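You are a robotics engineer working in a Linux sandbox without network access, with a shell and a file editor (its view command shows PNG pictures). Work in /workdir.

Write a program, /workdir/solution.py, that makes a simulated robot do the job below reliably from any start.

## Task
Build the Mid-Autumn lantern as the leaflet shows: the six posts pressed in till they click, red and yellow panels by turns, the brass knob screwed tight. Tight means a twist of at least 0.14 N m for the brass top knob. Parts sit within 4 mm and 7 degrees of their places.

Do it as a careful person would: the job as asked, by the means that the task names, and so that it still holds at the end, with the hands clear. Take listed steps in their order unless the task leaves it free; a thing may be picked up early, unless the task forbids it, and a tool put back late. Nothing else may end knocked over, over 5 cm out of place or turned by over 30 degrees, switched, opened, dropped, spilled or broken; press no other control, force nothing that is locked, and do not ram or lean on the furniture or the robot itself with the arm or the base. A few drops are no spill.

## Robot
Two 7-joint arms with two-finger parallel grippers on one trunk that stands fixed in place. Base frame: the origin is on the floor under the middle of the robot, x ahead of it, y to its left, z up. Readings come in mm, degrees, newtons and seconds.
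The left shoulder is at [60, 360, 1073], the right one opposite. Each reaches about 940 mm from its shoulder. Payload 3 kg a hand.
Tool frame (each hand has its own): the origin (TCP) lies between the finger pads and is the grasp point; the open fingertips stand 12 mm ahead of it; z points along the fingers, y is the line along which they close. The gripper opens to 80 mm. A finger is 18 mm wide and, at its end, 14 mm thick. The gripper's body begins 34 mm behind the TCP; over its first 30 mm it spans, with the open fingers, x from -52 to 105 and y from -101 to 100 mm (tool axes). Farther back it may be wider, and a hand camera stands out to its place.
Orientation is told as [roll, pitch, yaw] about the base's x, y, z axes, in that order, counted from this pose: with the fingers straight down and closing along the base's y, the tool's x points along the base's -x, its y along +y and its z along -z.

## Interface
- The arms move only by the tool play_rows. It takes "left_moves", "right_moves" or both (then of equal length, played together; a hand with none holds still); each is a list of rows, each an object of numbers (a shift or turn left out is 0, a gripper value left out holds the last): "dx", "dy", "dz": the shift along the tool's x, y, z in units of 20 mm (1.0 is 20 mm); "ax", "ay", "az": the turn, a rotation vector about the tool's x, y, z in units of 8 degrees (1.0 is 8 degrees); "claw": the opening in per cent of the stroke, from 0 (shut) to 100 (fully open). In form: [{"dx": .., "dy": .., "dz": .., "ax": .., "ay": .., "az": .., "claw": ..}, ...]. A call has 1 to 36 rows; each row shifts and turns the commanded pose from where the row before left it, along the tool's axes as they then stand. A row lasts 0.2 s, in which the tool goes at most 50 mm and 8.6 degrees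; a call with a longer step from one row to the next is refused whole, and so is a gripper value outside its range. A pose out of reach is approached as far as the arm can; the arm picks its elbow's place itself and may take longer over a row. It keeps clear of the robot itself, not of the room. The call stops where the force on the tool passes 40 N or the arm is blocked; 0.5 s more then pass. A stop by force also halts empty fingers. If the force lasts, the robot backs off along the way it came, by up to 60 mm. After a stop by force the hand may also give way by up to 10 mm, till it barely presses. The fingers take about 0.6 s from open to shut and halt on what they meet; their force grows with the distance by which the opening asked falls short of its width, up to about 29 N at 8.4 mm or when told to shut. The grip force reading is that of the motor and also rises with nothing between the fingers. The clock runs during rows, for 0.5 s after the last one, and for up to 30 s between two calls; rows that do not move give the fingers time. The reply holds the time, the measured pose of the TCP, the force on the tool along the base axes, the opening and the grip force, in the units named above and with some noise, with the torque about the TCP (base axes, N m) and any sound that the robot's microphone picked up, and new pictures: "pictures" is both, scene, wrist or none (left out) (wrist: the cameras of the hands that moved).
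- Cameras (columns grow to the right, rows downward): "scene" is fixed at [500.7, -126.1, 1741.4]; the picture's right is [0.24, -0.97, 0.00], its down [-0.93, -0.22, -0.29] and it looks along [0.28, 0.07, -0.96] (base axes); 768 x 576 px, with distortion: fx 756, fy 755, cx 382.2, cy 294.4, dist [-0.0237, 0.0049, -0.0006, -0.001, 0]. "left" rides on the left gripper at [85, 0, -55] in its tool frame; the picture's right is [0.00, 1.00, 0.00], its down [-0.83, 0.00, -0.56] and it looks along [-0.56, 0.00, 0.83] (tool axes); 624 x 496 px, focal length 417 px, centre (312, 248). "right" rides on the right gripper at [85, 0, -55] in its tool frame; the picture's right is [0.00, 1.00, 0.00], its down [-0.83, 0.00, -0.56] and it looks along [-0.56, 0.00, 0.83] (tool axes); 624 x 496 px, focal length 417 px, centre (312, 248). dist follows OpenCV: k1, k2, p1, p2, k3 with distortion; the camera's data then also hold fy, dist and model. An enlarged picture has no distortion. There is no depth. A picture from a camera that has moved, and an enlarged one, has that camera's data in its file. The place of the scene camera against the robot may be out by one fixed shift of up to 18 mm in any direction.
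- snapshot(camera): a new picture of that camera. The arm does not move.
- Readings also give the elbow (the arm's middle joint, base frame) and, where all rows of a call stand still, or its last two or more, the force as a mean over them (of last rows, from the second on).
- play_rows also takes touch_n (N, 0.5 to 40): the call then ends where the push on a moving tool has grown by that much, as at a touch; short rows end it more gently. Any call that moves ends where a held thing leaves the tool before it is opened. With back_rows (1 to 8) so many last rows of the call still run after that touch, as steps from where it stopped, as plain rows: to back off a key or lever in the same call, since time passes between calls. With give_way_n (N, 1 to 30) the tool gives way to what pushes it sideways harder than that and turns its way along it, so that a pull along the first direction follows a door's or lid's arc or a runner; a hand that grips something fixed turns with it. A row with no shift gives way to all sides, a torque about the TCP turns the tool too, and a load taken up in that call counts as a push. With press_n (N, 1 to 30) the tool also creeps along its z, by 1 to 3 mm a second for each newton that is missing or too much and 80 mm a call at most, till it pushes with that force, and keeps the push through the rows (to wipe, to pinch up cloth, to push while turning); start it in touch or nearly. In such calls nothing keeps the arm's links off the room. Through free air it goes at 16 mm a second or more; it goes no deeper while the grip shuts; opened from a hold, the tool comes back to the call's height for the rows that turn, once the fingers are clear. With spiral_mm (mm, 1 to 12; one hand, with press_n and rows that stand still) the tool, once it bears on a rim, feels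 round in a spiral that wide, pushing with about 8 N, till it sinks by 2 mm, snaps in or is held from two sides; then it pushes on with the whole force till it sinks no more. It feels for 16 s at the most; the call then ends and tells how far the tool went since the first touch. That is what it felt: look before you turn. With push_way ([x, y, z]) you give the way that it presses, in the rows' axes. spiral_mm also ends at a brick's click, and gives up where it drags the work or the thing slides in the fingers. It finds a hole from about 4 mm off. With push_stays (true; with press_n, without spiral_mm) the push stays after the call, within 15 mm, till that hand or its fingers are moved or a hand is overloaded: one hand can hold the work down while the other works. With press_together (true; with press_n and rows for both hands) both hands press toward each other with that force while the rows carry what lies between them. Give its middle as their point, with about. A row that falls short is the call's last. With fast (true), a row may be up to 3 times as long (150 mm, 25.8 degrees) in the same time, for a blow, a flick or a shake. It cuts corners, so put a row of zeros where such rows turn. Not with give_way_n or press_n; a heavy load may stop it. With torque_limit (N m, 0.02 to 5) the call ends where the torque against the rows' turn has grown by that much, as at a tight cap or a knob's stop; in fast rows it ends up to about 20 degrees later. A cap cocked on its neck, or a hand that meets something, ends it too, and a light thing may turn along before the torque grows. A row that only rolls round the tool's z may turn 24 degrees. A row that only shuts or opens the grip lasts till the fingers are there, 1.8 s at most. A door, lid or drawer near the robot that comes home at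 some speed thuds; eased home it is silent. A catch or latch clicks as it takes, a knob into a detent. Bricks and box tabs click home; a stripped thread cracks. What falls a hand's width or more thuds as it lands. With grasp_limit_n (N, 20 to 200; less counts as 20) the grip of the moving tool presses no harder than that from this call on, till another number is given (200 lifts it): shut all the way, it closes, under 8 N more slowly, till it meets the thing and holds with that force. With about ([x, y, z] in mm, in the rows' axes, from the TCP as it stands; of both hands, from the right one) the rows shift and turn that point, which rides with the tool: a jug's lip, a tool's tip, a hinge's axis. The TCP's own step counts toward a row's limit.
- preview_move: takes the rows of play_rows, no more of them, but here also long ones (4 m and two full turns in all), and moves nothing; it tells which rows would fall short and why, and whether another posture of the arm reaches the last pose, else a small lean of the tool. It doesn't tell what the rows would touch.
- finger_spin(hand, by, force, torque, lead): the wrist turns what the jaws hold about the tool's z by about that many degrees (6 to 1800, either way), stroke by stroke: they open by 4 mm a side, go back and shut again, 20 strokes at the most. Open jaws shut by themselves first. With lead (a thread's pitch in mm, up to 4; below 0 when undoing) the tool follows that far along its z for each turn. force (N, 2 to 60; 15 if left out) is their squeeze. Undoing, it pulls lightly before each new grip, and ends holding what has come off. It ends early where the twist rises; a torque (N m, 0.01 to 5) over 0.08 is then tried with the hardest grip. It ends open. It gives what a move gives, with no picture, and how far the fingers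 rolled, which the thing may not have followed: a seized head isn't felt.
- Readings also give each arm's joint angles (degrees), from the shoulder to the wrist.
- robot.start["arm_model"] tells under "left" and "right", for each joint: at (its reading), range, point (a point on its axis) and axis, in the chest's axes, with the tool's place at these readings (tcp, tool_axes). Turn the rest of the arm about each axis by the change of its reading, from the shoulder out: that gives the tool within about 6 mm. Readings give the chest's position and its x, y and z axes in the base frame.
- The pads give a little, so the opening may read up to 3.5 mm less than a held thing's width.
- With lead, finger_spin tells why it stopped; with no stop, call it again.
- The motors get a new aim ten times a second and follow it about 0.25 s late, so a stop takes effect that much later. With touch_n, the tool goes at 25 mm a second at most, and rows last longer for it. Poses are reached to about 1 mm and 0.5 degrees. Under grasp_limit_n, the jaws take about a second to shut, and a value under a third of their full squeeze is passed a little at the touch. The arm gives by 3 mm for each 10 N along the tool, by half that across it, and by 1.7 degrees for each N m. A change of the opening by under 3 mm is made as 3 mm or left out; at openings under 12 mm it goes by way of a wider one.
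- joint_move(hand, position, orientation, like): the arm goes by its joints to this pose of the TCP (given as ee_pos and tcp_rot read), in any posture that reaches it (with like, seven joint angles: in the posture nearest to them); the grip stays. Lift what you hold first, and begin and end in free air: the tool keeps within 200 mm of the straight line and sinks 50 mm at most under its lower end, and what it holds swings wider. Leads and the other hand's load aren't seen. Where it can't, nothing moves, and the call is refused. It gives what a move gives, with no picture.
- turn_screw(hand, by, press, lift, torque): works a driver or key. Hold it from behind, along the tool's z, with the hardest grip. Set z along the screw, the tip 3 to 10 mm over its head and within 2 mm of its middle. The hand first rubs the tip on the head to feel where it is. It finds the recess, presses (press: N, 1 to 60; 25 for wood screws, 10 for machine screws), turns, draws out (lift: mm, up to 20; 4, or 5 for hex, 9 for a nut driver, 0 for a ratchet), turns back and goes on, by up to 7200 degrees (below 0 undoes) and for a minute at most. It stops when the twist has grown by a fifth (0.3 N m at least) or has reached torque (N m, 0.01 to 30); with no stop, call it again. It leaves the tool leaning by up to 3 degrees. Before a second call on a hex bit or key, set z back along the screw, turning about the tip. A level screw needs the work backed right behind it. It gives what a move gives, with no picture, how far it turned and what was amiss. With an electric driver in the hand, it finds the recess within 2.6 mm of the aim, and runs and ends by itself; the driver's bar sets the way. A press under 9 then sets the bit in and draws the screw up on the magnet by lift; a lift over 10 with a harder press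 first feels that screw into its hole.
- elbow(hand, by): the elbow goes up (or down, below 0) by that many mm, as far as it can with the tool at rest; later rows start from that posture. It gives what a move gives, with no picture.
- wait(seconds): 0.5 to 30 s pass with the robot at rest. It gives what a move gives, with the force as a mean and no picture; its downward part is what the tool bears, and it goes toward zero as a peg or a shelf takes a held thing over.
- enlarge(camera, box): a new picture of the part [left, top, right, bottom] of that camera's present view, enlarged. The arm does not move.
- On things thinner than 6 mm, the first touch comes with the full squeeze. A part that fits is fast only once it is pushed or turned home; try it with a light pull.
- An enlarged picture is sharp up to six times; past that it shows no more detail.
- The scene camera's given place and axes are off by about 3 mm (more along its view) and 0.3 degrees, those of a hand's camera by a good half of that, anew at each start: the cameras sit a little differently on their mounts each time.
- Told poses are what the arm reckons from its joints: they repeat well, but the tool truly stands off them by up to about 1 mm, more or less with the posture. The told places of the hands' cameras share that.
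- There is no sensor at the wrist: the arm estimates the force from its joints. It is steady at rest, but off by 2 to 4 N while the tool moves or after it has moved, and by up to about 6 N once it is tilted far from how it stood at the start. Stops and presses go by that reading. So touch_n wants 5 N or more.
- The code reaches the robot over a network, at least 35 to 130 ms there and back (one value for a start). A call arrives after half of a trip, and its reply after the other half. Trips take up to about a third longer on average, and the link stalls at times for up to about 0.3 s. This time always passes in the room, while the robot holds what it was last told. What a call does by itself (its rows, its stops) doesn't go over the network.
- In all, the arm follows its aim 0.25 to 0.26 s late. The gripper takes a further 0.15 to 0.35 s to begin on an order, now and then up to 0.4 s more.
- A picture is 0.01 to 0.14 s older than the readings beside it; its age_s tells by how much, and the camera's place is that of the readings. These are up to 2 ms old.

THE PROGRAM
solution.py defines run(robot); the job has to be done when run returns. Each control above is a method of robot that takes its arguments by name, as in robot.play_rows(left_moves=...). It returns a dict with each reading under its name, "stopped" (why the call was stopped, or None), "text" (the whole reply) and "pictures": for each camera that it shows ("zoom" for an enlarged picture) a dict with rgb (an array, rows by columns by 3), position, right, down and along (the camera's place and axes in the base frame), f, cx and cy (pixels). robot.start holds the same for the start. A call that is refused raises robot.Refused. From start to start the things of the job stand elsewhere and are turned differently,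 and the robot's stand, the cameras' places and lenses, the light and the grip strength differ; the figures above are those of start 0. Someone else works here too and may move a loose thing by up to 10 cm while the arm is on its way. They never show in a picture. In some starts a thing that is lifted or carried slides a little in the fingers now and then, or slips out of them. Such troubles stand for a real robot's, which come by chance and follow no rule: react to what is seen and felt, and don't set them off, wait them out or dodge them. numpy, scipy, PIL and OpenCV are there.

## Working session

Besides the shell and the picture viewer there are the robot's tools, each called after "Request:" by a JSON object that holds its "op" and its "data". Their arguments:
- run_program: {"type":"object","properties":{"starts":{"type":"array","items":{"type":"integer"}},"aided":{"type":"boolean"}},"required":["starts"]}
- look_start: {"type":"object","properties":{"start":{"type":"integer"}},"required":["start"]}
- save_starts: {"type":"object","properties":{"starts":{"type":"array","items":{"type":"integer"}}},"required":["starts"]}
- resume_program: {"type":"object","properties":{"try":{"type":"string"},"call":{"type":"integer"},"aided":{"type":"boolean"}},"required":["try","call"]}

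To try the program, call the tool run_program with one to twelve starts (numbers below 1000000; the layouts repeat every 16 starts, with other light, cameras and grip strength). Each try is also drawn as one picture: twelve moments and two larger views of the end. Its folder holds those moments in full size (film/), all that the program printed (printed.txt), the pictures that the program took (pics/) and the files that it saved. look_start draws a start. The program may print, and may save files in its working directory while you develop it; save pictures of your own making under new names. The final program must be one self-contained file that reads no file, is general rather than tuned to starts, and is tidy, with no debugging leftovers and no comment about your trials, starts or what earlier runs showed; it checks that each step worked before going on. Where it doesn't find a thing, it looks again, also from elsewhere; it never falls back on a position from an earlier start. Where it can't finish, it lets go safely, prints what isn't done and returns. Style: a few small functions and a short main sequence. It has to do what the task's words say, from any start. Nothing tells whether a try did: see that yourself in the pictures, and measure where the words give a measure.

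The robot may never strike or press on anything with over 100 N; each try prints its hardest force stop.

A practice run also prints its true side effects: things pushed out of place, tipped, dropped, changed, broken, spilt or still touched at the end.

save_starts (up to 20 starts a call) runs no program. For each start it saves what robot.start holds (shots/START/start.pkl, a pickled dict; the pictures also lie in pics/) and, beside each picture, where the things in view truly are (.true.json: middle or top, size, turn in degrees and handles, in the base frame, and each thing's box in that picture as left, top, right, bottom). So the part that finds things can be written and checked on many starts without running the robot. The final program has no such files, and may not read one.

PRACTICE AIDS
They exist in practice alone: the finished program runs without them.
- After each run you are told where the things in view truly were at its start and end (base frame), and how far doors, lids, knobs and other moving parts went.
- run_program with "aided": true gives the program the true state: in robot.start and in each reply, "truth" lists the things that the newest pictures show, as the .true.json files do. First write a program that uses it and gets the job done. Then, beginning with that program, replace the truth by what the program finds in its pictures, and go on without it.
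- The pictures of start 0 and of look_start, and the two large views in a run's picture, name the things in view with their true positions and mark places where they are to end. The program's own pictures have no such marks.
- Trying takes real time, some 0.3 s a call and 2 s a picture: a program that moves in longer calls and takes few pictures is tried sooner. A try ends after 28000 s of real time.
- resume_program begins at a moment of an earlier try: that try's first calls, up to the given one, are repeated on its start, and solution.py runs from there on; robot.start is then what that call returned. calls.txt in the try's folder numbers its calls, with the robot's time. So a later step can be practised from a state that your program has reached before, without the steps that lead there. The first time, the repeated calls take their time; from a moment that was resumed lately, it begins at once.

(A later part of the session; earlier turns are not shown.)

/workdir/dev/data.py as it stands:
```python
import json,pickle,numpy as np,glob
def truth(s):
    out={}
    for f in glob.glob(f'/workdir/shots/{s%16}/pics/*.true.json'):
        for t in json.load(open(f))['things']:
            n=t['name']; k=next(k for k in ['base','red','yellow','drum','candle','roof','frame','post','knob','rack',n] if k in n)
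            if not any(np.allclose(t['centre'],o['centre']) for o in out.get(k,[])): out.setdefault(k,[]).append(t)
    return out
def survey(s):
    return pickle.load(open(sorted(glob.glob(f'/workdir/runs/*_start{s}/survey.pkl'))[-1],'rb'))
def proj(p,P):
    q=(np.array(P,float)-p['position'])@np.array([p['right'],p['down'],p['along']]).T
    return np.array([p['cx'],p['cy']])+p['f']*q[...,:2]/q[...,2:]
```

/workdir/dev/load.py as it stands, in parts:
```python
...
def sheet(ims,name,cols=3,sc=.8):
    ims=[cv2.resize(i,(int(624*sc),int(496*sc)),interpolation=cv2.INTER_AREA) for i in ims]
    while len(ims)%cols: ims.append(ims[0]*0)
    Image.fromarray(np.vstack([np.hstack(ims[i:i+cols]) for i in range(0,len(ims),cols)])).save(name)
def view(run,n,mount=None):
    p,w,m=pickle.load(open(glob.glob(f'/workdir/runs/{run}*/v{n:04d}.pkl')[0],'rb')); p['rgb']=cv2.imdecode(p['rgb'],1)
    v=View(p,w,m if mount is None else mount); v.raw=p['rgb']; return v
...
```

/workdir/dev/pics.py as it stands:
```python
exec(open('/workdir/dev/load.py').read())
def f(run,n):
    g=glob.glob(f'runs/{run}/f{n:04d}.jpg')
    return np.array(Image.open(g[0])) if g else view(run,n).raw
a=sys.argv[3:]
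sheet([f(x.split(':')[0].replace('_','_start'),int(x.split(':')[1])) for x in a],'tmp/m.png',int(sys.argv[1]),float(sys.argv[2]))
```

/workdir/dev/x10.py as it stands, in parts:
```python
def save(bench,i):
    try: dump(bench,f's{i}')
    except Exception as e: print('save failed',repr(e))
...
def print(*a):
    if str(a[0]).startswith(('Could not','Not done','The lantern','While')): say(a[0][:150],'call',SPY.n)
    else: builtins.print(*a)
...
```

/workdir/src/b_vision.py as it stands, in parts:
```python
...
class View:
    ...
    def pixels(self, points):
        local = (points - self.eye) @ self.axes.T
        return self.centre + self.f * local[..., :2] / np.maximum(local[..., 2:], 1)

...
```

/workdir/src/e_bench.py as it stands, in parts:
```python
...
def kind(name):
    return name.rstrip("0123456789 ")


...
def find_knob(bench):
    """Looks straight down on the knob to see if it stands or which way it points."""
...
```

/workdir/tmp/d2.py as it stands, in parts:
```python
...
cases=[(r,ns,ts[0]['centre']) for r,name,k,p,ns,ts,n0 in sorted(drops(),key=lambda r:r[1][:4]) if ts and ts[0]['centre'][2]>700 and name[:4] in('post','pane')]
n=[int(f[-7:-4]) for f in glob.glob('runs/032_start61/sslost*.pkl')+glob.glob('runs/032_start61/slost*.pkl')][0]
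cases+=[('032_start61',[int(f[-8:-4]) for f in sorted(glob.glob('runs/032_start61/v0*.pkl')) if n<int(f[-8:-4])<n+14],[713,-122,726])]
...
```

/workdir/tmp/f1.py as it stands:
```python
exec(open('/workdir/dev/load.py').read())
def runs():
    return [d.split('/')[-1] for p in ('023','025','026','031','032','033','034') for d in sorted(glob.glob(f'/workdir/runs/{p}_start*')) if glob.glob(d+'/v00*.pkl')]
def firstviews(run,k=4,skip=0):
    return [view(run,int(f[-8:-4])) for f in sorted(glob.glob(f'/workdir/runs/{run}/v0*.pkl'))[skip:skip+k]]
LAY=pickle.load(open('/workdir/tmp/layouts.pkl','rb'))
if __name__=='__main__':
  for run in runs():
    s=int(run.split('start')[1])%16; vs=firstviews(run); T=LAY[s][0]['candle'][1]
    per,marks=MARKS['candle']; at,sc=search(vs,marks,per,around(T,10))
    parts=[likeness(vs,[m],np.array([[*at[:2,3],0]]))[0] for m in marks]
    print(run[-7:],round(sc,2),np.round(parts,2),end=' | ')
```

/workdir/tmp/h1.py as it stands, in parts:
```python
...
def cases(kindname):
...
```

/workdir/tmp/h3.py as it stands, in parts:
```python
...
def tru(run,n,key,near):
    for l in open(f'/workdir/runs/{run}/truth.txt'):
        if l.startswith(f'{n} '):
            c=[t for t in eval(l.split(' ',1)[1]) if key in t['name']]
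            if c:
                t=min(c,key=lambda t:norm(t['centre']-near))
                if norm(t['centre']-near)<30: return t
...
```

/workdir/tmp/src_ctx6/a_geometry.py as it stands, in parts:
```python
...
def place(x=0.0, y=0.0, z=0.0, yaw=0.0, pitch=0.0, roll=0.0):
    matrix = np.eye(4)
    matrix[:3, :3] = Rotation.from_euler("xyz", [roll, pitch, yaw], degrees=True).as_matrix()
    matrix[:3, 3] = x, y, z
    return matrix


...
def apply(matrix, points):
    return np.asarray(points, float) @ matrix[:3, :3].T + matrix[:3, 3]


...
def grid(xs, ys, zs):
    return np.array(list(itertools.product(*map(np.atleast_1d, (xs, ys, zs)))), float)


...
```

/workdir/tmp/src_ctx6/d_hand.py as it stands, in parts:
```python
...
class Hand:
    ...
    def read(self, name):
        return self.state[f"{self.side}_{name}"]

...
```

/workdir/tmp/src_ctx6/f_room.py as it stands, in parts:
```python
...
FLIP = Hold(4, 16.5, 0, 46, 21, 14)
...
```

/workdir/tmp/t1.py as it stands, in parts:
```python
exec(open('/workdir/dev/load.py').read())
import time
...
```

```bash
cd /workdir
grep -h "held thing left" runs/036_*/log.txt | cut -c1-175; sed -n '/screw the knob/,$p' runs/036_start72/full.txt | head -30;  sed -n '/screw the knob/,$p' runs/036_start68/full.txt | cut -c1-170 | head -60
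```

```text
144 l play_rows 26 {} t255.9 [616.5, -195.2, 861.5] [0.0, 20.1, 164.9] F[1.3, 0.4, -0.7] w0.0 g28.3 q[14.8, 61.5, 46.4, 76.0, -66.7, 51.1, -116.0] stopped in row 4 (left hand)
33 l play_rows 36 {} t58.1 [586.2, 184.7, 1023.9] [0.0, 43.0, 44.4] F[-0.7, -1.3, -1.7] w0.0 g34.3 q[-4.0, 19.8, 12.5, 101.4, 29.0, 88.1, 44.5] stopped in row 6 (left hand): t
33 l play_rows 36 {} t62.0 [662.3, 142.1, 987.7] [-0.1, 44.9, 74.3] F[-1.3, -0.2, -2.5] w0.0 g23.9 q[-1.0, 25.2, 11.6, 101.5, 44.0, 66.9, 61.2] stopped in row 5 (left hand): t
110 l play_rows 17 {} t215.8 [772.0, -8.9, 923.8] [-0.1, 34.9, 152.2] F[1.4, 1.0, -0.2] w0.0 g23.3 q[7.0, 46.5, 22.7, 87.7, -40.9, 16.5, -153.5] stopped in row 4 (left hand): 
185 r play_rows 18 {} t350.2 [770.1, -328.7, 983.7] [-0.1, 12.0, 122.0] F[-1.7, -0.9, 2.8] w0.0 g23.4 q[-21.2, 34.6, 32.5, 89.1, -33.6, 59.5, -99.3] stopped in row 4 (right ha
398 r play_rows 36 {} t694.6 [629.4, -228.0, 1062.7] [0.1, 0.0, 105.2] F[1.7, -1.6, 0.9] w0.0 g19.8 q[-42.8, 12.6, 59.3, 110.9, -12.1, 63.2, -83.8] stopped in row 19 (right ha
466 l play_rows 22 {} t826.2 [641.4, 175.3, 878.3] [-0.1, 0.0, 15.5] F[-0.8, 1.7, 0.8] w0.0 g20.1 q[0.4, 26.5, 17.8, 114.0, -11.8, 41.2, 40.9] stopped in row 4 (left hand): th
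== 20 screw the knob tight call 506 t 863.8
lying knob [604.4 378.1] 34.8 [0.7847222222222222, 0.8166666666666668]
Could not screw the knob tight: the knob is not where it was. call 508
   again base 0.59 0.53 [605.    -4.57] 31
   again post rack 0.63 0.64 [ 776.2 -338.1] 19
   again panel rack 0.59 0.61 [ 671.3 -226.8] 5
   again lying knob 0.86 0.87 [605.  385.6] 8
lying knob [605.6 376.9] 35.300000000000004 [0.7847222222222222, 0.8166666666666668]
Could not screw the knob tight: the knob is not where it was. call 527
   again base 0.59 0.54 [616.2  -33.97] 38
   again post rack 0.62 0.64 [ 774.4 -332.6] 14
   again panel rack 0.62 0.63 [ 671.3 -224.9] 4
   again lying knob 0.88 0.88 [608.2 383.2] 4
lying knob [605.  377.5] 31.299999999999994 [0.7847222222222222, 0.8166666666666668]
Could not screw the knob tight: the knob is not where it was. call 543
   again base 0.58 0.55 [610.7  -26.47] 36
   again post rack 0.63 0.64 [ 774.4 -336.3] 18
   again panel rack 0.62 0.63 [ 671.9 -226.2] 5
   again lying knob 0.9 0.9 [608.2 383.2] 4
lying knob [604.4 377.5] 32.3 [0.7847222222222222, 0.8166666666666668]
Could not screw the knob tight: the knob is not where it was. call 559
   again base 0.58 0.53 [604.4   -1.47] 31
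   again post rack 0.63 0.65 [ 773.8 -333.7] 15
   again panel rack 0.58 0.62 [ 671.9 -226.8] 5
   again lying knob 0.87 0.87 [610.6 385.6] 6
lying knob [604.4 377.5] 34.8 [0.7847222222222222, 0.8166666666666668]
Could not screw the knob tight: the knob is not where it was. call 576
   again base 0.59 0.54 [634.4  -43.37] 43
   again post rack 0.63 0.64 [ 775. -335.] 16
   again panel rack 0.62 0.64 [ 671.9 -224.3] 3
== 20 screw the knob tight call 481 t 803.0
lying knob [608.1 302.5] -125.39999999999999 [0.8918551701224513, 1.0]
lying knob [608.1 303.7] -122.3 [0.9027777777777778, 1.0]
plan lying knob left (0, 14.5, 0, 0, 21.0, 14) [11.2, 11.2] [ 608.1  303.7  734.5 -122.3    0. ] [ 610.   290.   734.5 -120.     0. ]
picked lying knob 20.8 [-0.83  1.7   0.18]
lying knob [610.  289.4] -121.70000000000002 [0.8892847850090928, 1.0]
lying knob [610. 290.] -121.9 [0.9027777777777778, 1.0]
plan lying knob left (0, 14.5, 180, 0, 21.0, 14) [11.2, 11.2] [610.  290.  734.5  58.1   0. ] [610.  290.  734.5 -90.    0. ]
picked lying knob 20.8 [ 1.7  -0.68  0.18]
lying knob [610.6 292.5] 88.1 [0.9027777777777778, 1.0]
lying knob [610.  293.7] 90.7 [0.9027777777777778, 1.0]
plan lying knob left (0, 21, 180, 0, 21.5, 10) [11.2, 11.2] [610.  293.7 741.  -89.3   0. ] [610. 290. 741. -90.   0.]
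picked lying knob 20.4 [-0.4  0.1 -0.3]
lying knob [610.  289.3] 88.3 [0.9015221065945096, 1.0]
plan lying knob left (4, 16.5, 0, 46, 21, 14) [3.4, 11.2] [610.12 293.3  736.5   88.3   46.  ] [609.22 287.94 737.49  60.   -28.  ]
picked lying knob 20.8 [-0.28 -0.19 -1.  ]
Could not screw the knob tight: the knob does not stand up. call 549
   again base 0.55 0.52 [601.9  -1.9] 32
   again post rack 0.61 0.64 [ 836.3 -322.5] 27
   again panel rack 0.58 0.6 [ 634.3 -245. ] 20
   again lying knob 0.89 1.0 [606.9  291.32] 14
knob [608.5  287.02] -0.5 [1.0, 0.8888888888888888]
plan knob left (0, 16, 0, 0, 21, 16) [11.2, 11.1] [608.5  287.02 736.    -0.5    0.  ] [ 633.99   -2.6   934.32 -178.34    0.  ]
   measured knob 1.0 [-0.46  0.03  0.  ]
picked knob 0.0 [0.63 0.49 0.9 ]
Could not screw the knob tight: it is not between the fingers. call 575
   again base 0.55 0.52 [611.9 -37.6] 41
   again post rack 0.63 0.64 [ 845.1 -283.8] 15
   again panel rack 0.6 0.63 [ 640.6 -226.9] 8
   again knob 0.5 1.0 [623.1  201.36] 87
knob [619.4  199.46] -0.5 [1.0, 0.8888888888888888]
plan knob left (0, 22, 0, 0, 21.2, 16) [11.2, 11.1] [619.4  199.46 742.    -0.5    0.  ] [ 633.99   -2.6   940.32 -178.34    0.  ]
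   measured knob 1.0 [-0.48  1.67  0.  ]
picked knob 20.8 [-0.31 -0.2  -0.2 ]
   measured knob 0.97 [-0.6   0.34  0.26]
   measured rod 0.93 [-0.7   0.35  0.  ]
   steered [-0.36 -0.04]
   short -0.9505874717721099 [0.4, 0.4, -2.0]
   over the tip -1.1505874717720417
   stroke 120 192 -0.04 [633.8, -3.6, 928.8] 
   stroke 120 192 -0.04 [633.1, -2.6, 928.3] 
   stroke 120 192 -0.01 [633.3, -2.9, 928.7] 
   stroke 120 192 -0.01 [632.8, -2.6, 928.5] 
   stroke 120 192 -0.01 [633.2, -2.6, 928.3] 
   stroke 120 192 0.01 [633.3, -2.8, 928.3] 
   stroke 120 192 -0.02 [633.3, -2.5, 928.8] 
   stroke 120 192 0.03 [633.5, -2.7, 928.8] 
   stroke 120 192 -0.02 [633.2, -3.2, 928.5] 
   stroke 120 192 0.14 [633.4, -2.8, 928.6] 
   stroke 20 0 0.15 [633.3, -3.0, 928.7] 
   stroke 100 0 0.04 [633.3, -3.5, 928.3] 
   stroke -60 0 0.19 [633.5, -3.1, 928.6] 
   stroke 20 0 -0.03 [633.4, -3.0, 928.3] 
   stroke 100 0 0.2 [633.5, -2.5, 928.5] 
The lantern is built. call 732
```

```bash
cd /workdir && grep snapshot runs/036_start71/log.txt | cut -c1-20 | tr '\n' ';' | cut -c1-250; echo; grep snapshot runs/036_start77/log.txt | cut -c1-8 | tr '\n' ';'; echo; grep snapshot runs/036_start79/log.txt | cut -c1-8 | tr '\n' ';'; for s in 69 70 73 74 76 78 79; do echo; echo -n "$s: "; grep stroke runs/036_start$s/full.txt | awk '{printf "%s%s ", ($3>0?"L":"s"), $4}'; grep -c crack runs/036_start$s/log.txt; done
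```

```text
4 r snapshot 0 {'cam;7 r snapshot 0 {'cam;11 l snapshot 0 {'ca;14 l snapshot 0 {'ca;37 r snapshot 0 {'ca;40 r snapshot 0 {'ca;44 l snapshot 0 {'ca;47 l snapshot 0 {'ca;51 r snapshot 0 {'ca;54 r snapshot 0 {'ca;58 l snapshot 0 {'ca;61 l snapshot 0 {'c

4 r snap;7 r snap;11 l sna;14 l sna;117 r sn;120 r sn;124 l sn;127 l sn;188 r sn;191 r sn;195 l sn;198 l sn;204 r sn;207 r sn;210 r sn;213 r sn;222 r sn;225 r sn;229 l sn;232 l sn;242 r sn;245 r sn;249 l sn;252 l sn;262 r sn;265 r sn;270 l sn;273 l sn;287 r sn;290 r sn;294 l sn;297 l sn;307 r sn;310 r sn;314 l sn;317 l sn;
4 r snap;7 r snap;11 l sna;14 l sna;401 r sn;404 r sn;408 l sn;411 l sn;417 r sn;420 r sn;425 l sn;428 l sn;472 r sn;475 r sn;479 l sn;482 l sn;
69: L-0.01 L-0.01 L0.0 L-0.04 L-0.04 L-0.03 L-0.04 L-0.01 L0.23 s0.17 s0.17 s0.24 s0.16 0

70: L0.27 s0.08 s0.01 s-0.01 s0.01 L0.06 L0.05 L-0.04 L0.07 L-0.01 L-0.07 L0.27 s0.17 s0.14 s0.2 s0.22 0

73: L0.03 L0.0 L-0.04 L0.03 L-0.02 L0.01 L0.0 L0.03 L0.01 L0.21 s0.06 s0.15 s0.17 0

74: L0.03 L-0.04 L0.0 L0.12 s-0.02 s0.0 s-0.01 L0.02 L0.0 L0.01 L0.07 L0.1 s0.12 s0.16 s0.2 s0.22 0

76: L0.01 L-0.02 L-0.1 L0.02 L-0.01 L0.0 L-0.01 L0.08 s0.04 s-0.12 s0.06 L0.13 s0.19 s0.15 s0.12 s0.06 0

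78: L0.0 L-0.06 L0.01 L-0.03 L-0.07 L-0.05 L0.0 L-0.03 L0.19 s0.24 s0.16 s0.11 s0.23 0

79: L-0.02 L0.0 L-0.04 L-0.06 L-0.02 L0.0 L0.02 L-0.05 L0.05 L0.06 L0.24 s0.06 s0.14 s0.1 s0.18 0
```

```bash
cd /workdir && python dev/pics.py 3 0.8 036_71:44 036_75:44 036_72:508 036_77:191 036_77:207 036_77:210 036_79:401 036_79:420 036_72:524
```

```text
(no output)
```

View /workdir/tmp/m.png

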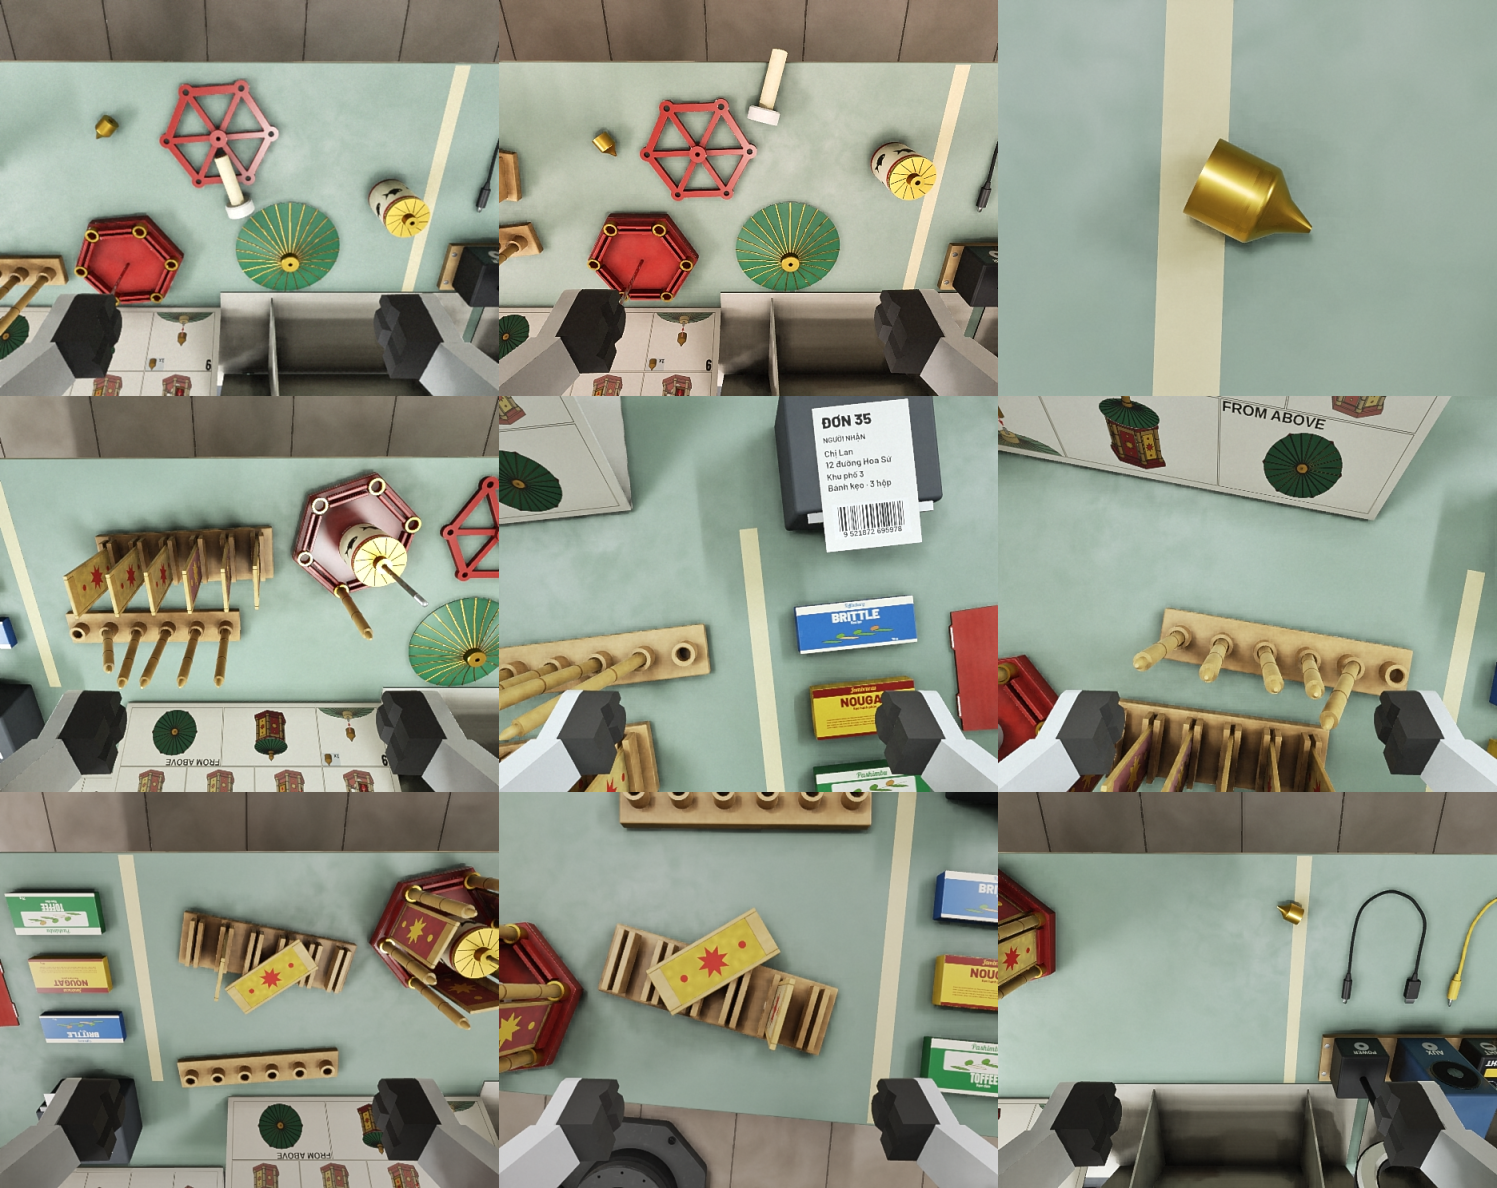

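```bash
cd /workdir
cat dev/x12.py; cat tmp/d1.py; python tmp/d1.py 2>&1 | cut -c1-150 | head -70
```

```text
def run(robot):
    import contextlib,sys,traceback,random
    bench=Bench(Spy(robot)); out=sys.stdout; random.seed(int(robot.start['left_ee_pos'][0]*10))
    SPY.armed=lambda: bench.carried_by('left') or bench.carried_by('right')
    S=list(steps(bench))
    with open('full.txt','w',buffering=1) as f, contextlib.redirect_stdout(f):
      for i in (0,1,2,3,4,5,6,12,7,13,8,14,9,15):
        step,*args=S[i]; bench.holds_tried=[]
        k=SPY.drop=random.choice((1,1,2,2,3,5,7,9)) if step is install else None
        try: step(bench,*args)
        except Trouble as e:
            if 'practice' not in str(e): print('TROUBLE',i,str(e)[:70],file=out); SPY.drop=None
            for h in bench.hands: free_hand(bench,h)
            for name in list(bench.lost):
                p=np.r_[bench.lost[name][:2,3],TABLE]; n0=SPY.n; dump(bench,f'slost{n0}'); T=[]
                for d in ((-70,-110,0),(50,-110,0),(50,110,0),(-70,110,0)):
                    try: h=look_down(bench,np.minimum(p+d,(830,999,999))); h.grip(80); h.snapshot()
                    except Trouble: h.resync()
                print('LOST',name,k,p,n0,SPY.n); del bench.lost[name]
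        except Exception: print(traceback.format_exc()[-500:],file=out); break
__name__='x'; exec(open('/workdir/tmp/f1.py').read())
def drops():
    for d in sorted(glob.glob('/workdir/runs/033_start*')):
        run=d.split('/')[-1]; T={int(l.split(' ',1)[0]):eval(l.split(' ',1)[1]) for l in open(d+'/truth.txt')}; old=[]
        for l in open(d+'/full.txt'):
            m=re.match(r'LOST (\D+?)( \d)? (\S+) \[(.*)\] (\d+) (\d+)',l)
            if not m: continue
            ns=[n for n in T if int(m[5])<n<=int(m[6])]; ts={}
            for n in ns:
                for t in T[n]:
                    if m[1] in t['name'] and 'rack' not in t['name'] and (t['tilt']>8 or m[1] not in('post','panel')) and not any(norm(np.subtract(t['centre'],o))<12 for o in old): ts[tuple(np.round(t['centre'],-1))]=t
            old+=[t['centre'] for t in ts.values()]
            yield run,m[1]+(m[2] or ''),m[3],np.array([float(x) for x in m[4].split()]),ns,list(ts.values()),int(m[5])
if 'd1' in sys.argv[0]:
  for run,name,k,p,ns,ts,n0 in sorted(drops(),key=lambda r:r[1][:4]):
    print(run[9:],name,'row',k,p[:2].round(),ns[0],[(t['centre'],t['tilt'],t['yaw'],t['foot_top_z']) for t in ts][:2])
0 candle row 2 [674. 192.] 35 [([628.0, 254.0, 734.0], 97, 42.0, [704.0, 764.0])]
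12 candle row 7 [788. 212.] 35 [([665.0, 306.0, 734.0], 98, 53.0, [704.0, 764.0])]
13 candle row 5 [674. 264.] 37 [([653.0, 476.0, 734.0], 97, 17.0, [704.0, 764.0])]
3 candle row 3 [602. 245.] 37 [([684.0, 231.0, 734.0], 98, 123.0, [704.0, 764.0])]
6 candle row 5 [692.  -0.] 38 [([670.0, 186.0, 734.0], 98, 179.0, [704.0, 764.0])]
9 candle row 3 [693. 325.] 37 [([804.0, 336.0, 734.0], 98, 83.0, [704.0, 764.0])]
0 drum row 7 [676. 317.] 59 [([652.0, 362.0, 746.0], 90, -14.0, [709.0, 783.0])]
12 drum row 1 [626. 359.] 59 [([692.0, 365.0, 746.0], 90, 102.0, [712.0, 780.0])]
13 drum row 2 [723. 337.] 60 [([644.0, 252.0, 757.0], 146, -40.0, [704.0, 809.0])]
3 drum row 1 [674. 383.] 60 [([189.0, 419.0, 26.0], 90, 113.0, [-11.0, 63.0])]
6 drum row 3 [599. 204.] 69 [([612.0, 218.0, 759.0], 0, 102.0, [720.0, 799.0])]
9 drum row 1 [638. 410.] 59 [([638.0, 411.0, 759.0], 0, 101.0, [720.0, 799.0])]
12 lying knob row None [648. -38.] 119 []
0 panel 0 row 1 [626. -97.] 116 []
0 panel 1 row 3 [ 625. -170.] 142 [([297.0, -258.0, 2.0], 90, -10.0, [0.0, 4.0])]
0 panel 2 row 1 [ 630. -129.] 191 [([715.0, -119.0, 750.0], 97, -170.0, [720.0, 781.0])]
0 panel 3 row 5 [ 704. -183.] 241 []
12 panel 1 row 2 [ 600. -194.] 156 [([717.0, -220.0, 752.0], 79, 73.0, [720.0, 784.0])]
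12 panel 2 row 1 [ 601. -153.] 183 []
12 panel 3 row 2 [ 597. -229.] 234 [([675.0, -233.0, 763.0], 82, 4.0, [732.0, 795.0]), ([718.0, -236.0, 740.0], 72, 97.0, [719.0, 760.0])]
13 panel 1 row 1 [ 661. -191.] 130 []
13 panel 2 row 7 [790. -87.] 157 [([641.0, -43.0, 734.0], 90, 59.0, [720.0, 748.0])]
3 panel 0 row 2 [ 726. -221.] 152 []
3 panel 1 row 5 [ 670. -211.] 200 [([133.0, -297.0, 2.0], 90, 75.0, [0.0, 4.0])]
3 panel 2 row 5 [ 642. -180.] 254 [([673.0, -148.0, 750.0], 90, 4.0, [748.0, 752.0])]
3 panel 3 row 9 [662. -85.] 309 [([719.0, -84.0, 743.0], 103, -25.0, [720.0, 766.0])]
6 panel 0 row 5 [ 740. -225.] 132 [([719.0, -160.0, 730.0], 90, -5.0, [720.0, 740.0])]
6 panel 1 row 9 [ 637. -237.] 183 [([610.0, -242.0, 750.0], 83, -18.0, [720.0, 781.0])]
6 panel 2 row 7 [ 794. -233.] 227 [([737.0, -273.0, 738.0], 90, 178.0, [720.0, 756.0])]
6 panel 3 row 3 [ 644. -415.] 271 [([809.0, -437.0, 2.0], 90, -67.0, [0.0, 4.0])]
9 panel 0 row 7 [ 595. -235.] 153 [([-113.0, -188.0, 70.0], 90, 38.0, [46.0, 94.0])]
9 panel 1 row 7 [620. -64.] 199 [([711.0, 68.0, 730.0], 98, -24.0, [720.0, 741.0])]
9 panel 2 row 5 [619. -97.] 249 [([762.0, -117.0, 722.0], 90, 148.0, [720.0, 724.0])]
9 panel 3 row 2 [ 640. -356.] 298 []
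0 post 2 row 2 [ 762. -328.] 169 []
0 post 3 row 2 [ 759. -287.] 219 []
12 post 3 row 1 [ 759. -237.] 210 [([671.0, -248.0, 745.0], 97, 96.0, [728.0, 761.0])]
13 post 3 row 5 [ 765. -193.] 183 [([907.0, -259.0, 726.0], 90, -175.0, [718.0, 734.0])]
3 post 0 row 5 [ 770. -296.] 130 []
3 post 1 row 1 [ 821. -357.] 178 []
3 post 2 row 5 [ 763. -222.] 226 [([702.0, -228.0, 738.0], 90, 69.0, [730.0, 745.0])]
3 post 3 row 7 [ 694. -166.] 281 [([902.0, -86.0, 726.0], 90, 8.0, [718.0, 734.0])]
6 post 1 row 2 [ 793. -435.] 161 []
6 post 2 row 1 [ 792. -393.] 205 []
6 post 3 row 3 [ 786. -315.] 249 [([762.0, -400.0, 740.0], 106, -47.0, [714.0, 767.0])]
9 post 0 row 3 [ 826. -374.] 131 []
9 post 1 row 1 [ 824. -372.] 177 []
9 post 2 row 1 [ 809. -332.] 227 []
9 post 3 row 1 [ 793. -294.] 276 []
```

```bash
cd /workdir && cat > dev/cases.py <<'E'
# cases.py : fallen-thing cases -> tmp/cases.pkl : (run,name,last place,view numbers,truth,bench dump)
exec(open('/workdir/dev/load.py').read())
import os
C=[]
def truths(run): return {int(l.split(' ',1)[0]):eval(l.split(' ',1)[1]) for l in open(f'/workdir/runs/{run}/truth.txt')}
for d in sorted(glob.glob('/workdir/runs/033_start*')):
    run=d.split('/')[-1]; T=truths(run); old=[]
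    for l in open(d+'/full.txt'):
        m=re.match(r'LOST (\D+?)( \d)? (\S+) \[(.*)\] (\d+) (\d+)',l)
        if not m or 'knob' in m[1]: continue
        ns=[n for n in T if int(m[5])<n<=int(m[6])]; ts={}
        for n in ns:
            for t in T[n]:
                if m[1] in t['name'] and 'rack' not in t['name'] and (t['tilt']>8 or m[1] not in('post','panel')) and not any(norm(np.subtract(t['centre'],o))<12 for o in old): ts[tuple(np.round(t['centre'],-1))]=t
        old+=[t['centre'] for t in ts.values()]
        ts=[t for t in ts.values() if t['centre'][2]>700]
        if ts: C.append((run,m[1]+(m[2] or ''),ns,ts[0],f'slost{m[5]}'))
for run,name,ns,near,dump in (('032_start61','post 1',[185,188,194,197],(725,-200),'slost181'),('036_start71','candle',[40,44,47],(693,63),'st47'),('036_start75','candle',[40,44,47],(568,112),'st47'),('036_start77','post 1',[188,191,207,210,213],(763,-305),'slost201'),('036_start79','panel 4',[417,420,425,428],(691,-266),'slost414')):
    T=truths(run); ts=[t for n in ns for t in T[n] if kind(name) in t['name'] and 'rack' not in t['name'] and t['tilt']>12]
    C.append((run,name,ns,min(ts,key=lambda t:norm(np.subtract(t['centre'][:2],near))),dump))
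C.sort(key=lambda c:c[1][:4]); pickle.dump(C,open('/workdir/tmp/cases.pkl','wb')); ims=[]
for i,(run,name,ns,t,dump) in enumerate(C):
    vs=[view(run,n) for n in ns]; v=min(vs,key=lambda v:norm(v.pixels(np.array(t['centre']))-(312,200)))
    u=np.clip(v.pixels(np.array(t['centre'])),(125,100),(499,396)).astype(int); im=v.raw[u[1]-100:u[1]+100,u[0]-125:u[0]+125].copy()
    cv2.putText(im,str(i),(3,18),0,.6,(0,0,255),2); ims.append(im)
sheet(ims,'tmp/m.png',6,.42); print(len(C))
E
python dev/cases.py
```

```text
32
```

View /workdir/tmp/m.png

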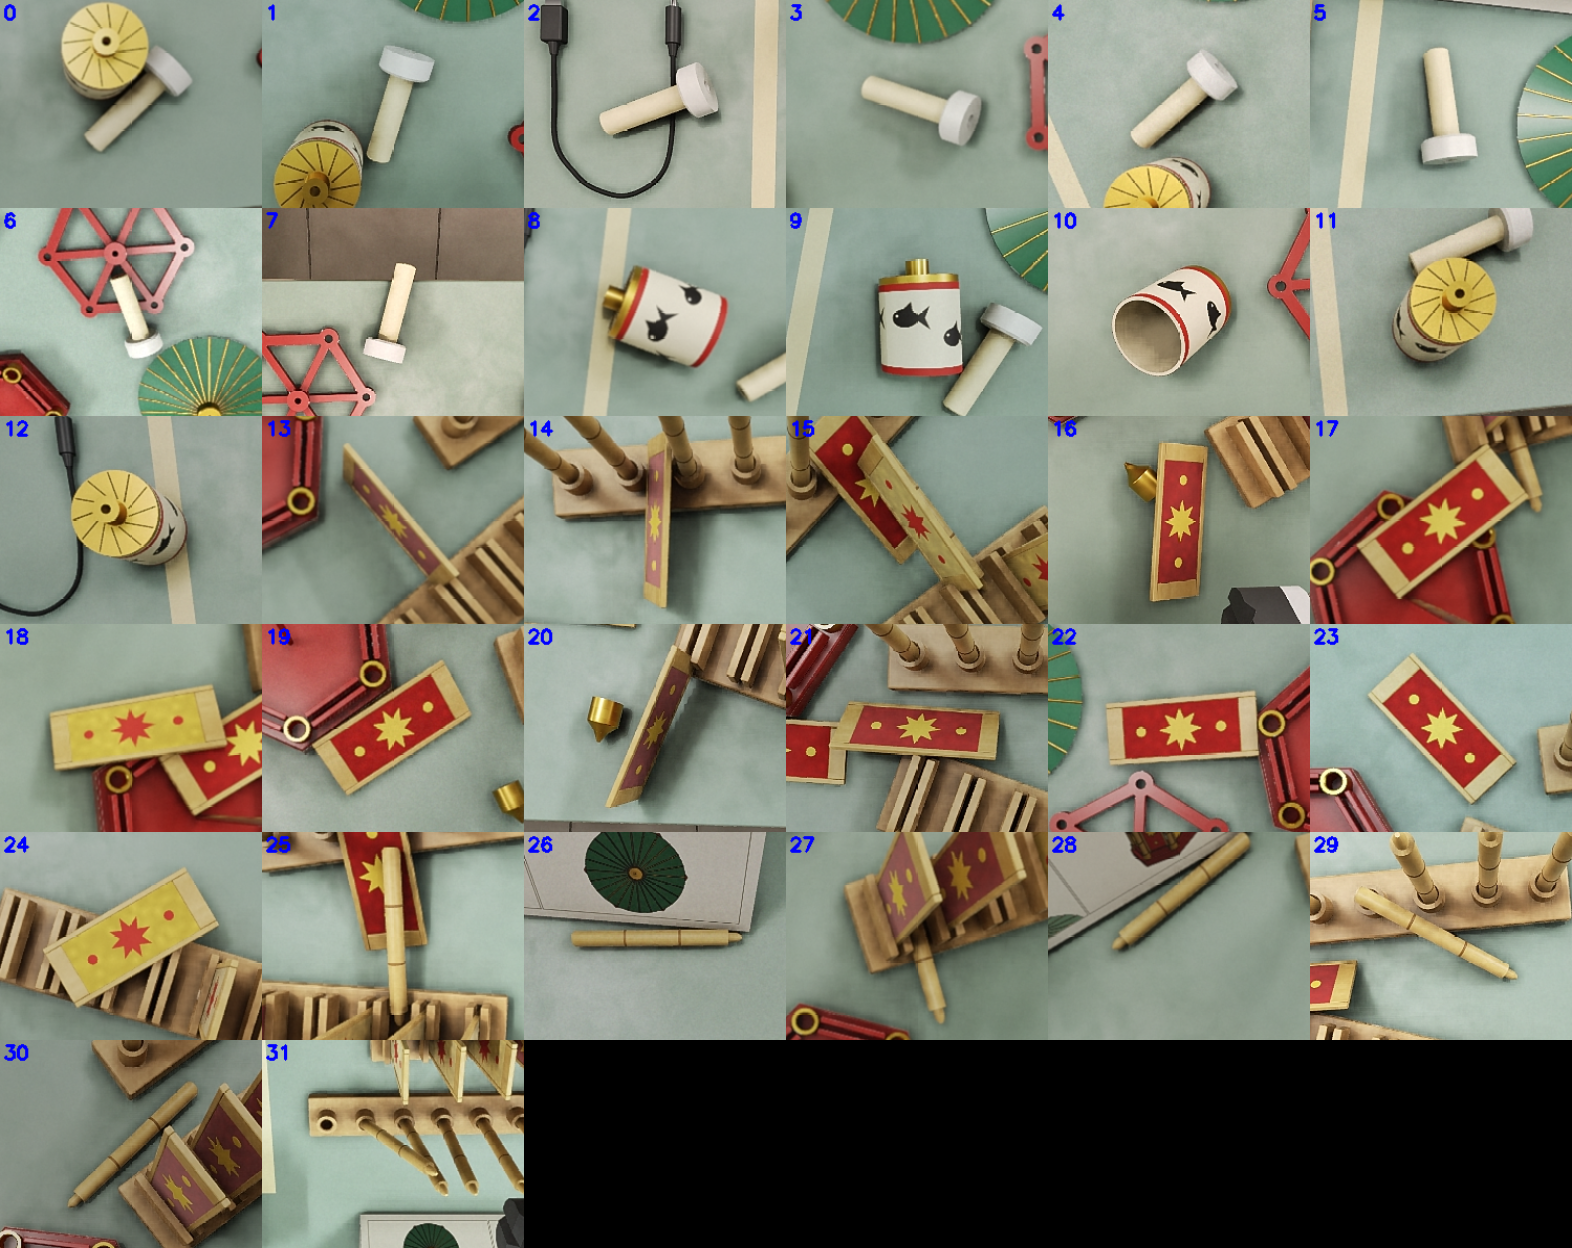

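```bash
cd /workdir
cat > tmp/h0.py <<'E'
exec(open('dev/load.py').read())
C=pickle.load(open('tmp/cases.pkl','rb'))
ims=[]
for i,z,yaw in ((23,724,0),(24,756,0),(9,747,0),(30,726,0),(5,734,0),(26,726,0)):
    run,name,ns,t,dump=C[i]
    vs=[view(run,n) for n in ns]; v=min(vs,key=lambda v:norm(v.pixels(np.array(t['centre']))-(312,200)))
    P=apply(place(*t['centre'][:2],z,t['yaw']),grid(np.arange(-75,75,.25),np.arange(-75,75,.25),0))
    u=v.pixels(P).reshape(600,600,2).astype('f4'); im=cv2.remap(v.raw,u[...,0],u[...,1],cv2.INTER_CUBIC)
    for k in range(20,600,40): im[k,::4]=0; im[::4,k]=0
    ims.append(im)
Image.fromarray(np.vstack([np.hstack(ims[:3]),np.hstack(ims[3:])])).save('tmp/m.png')
E
python tmp/h0.py
```

```text
(no output)
```

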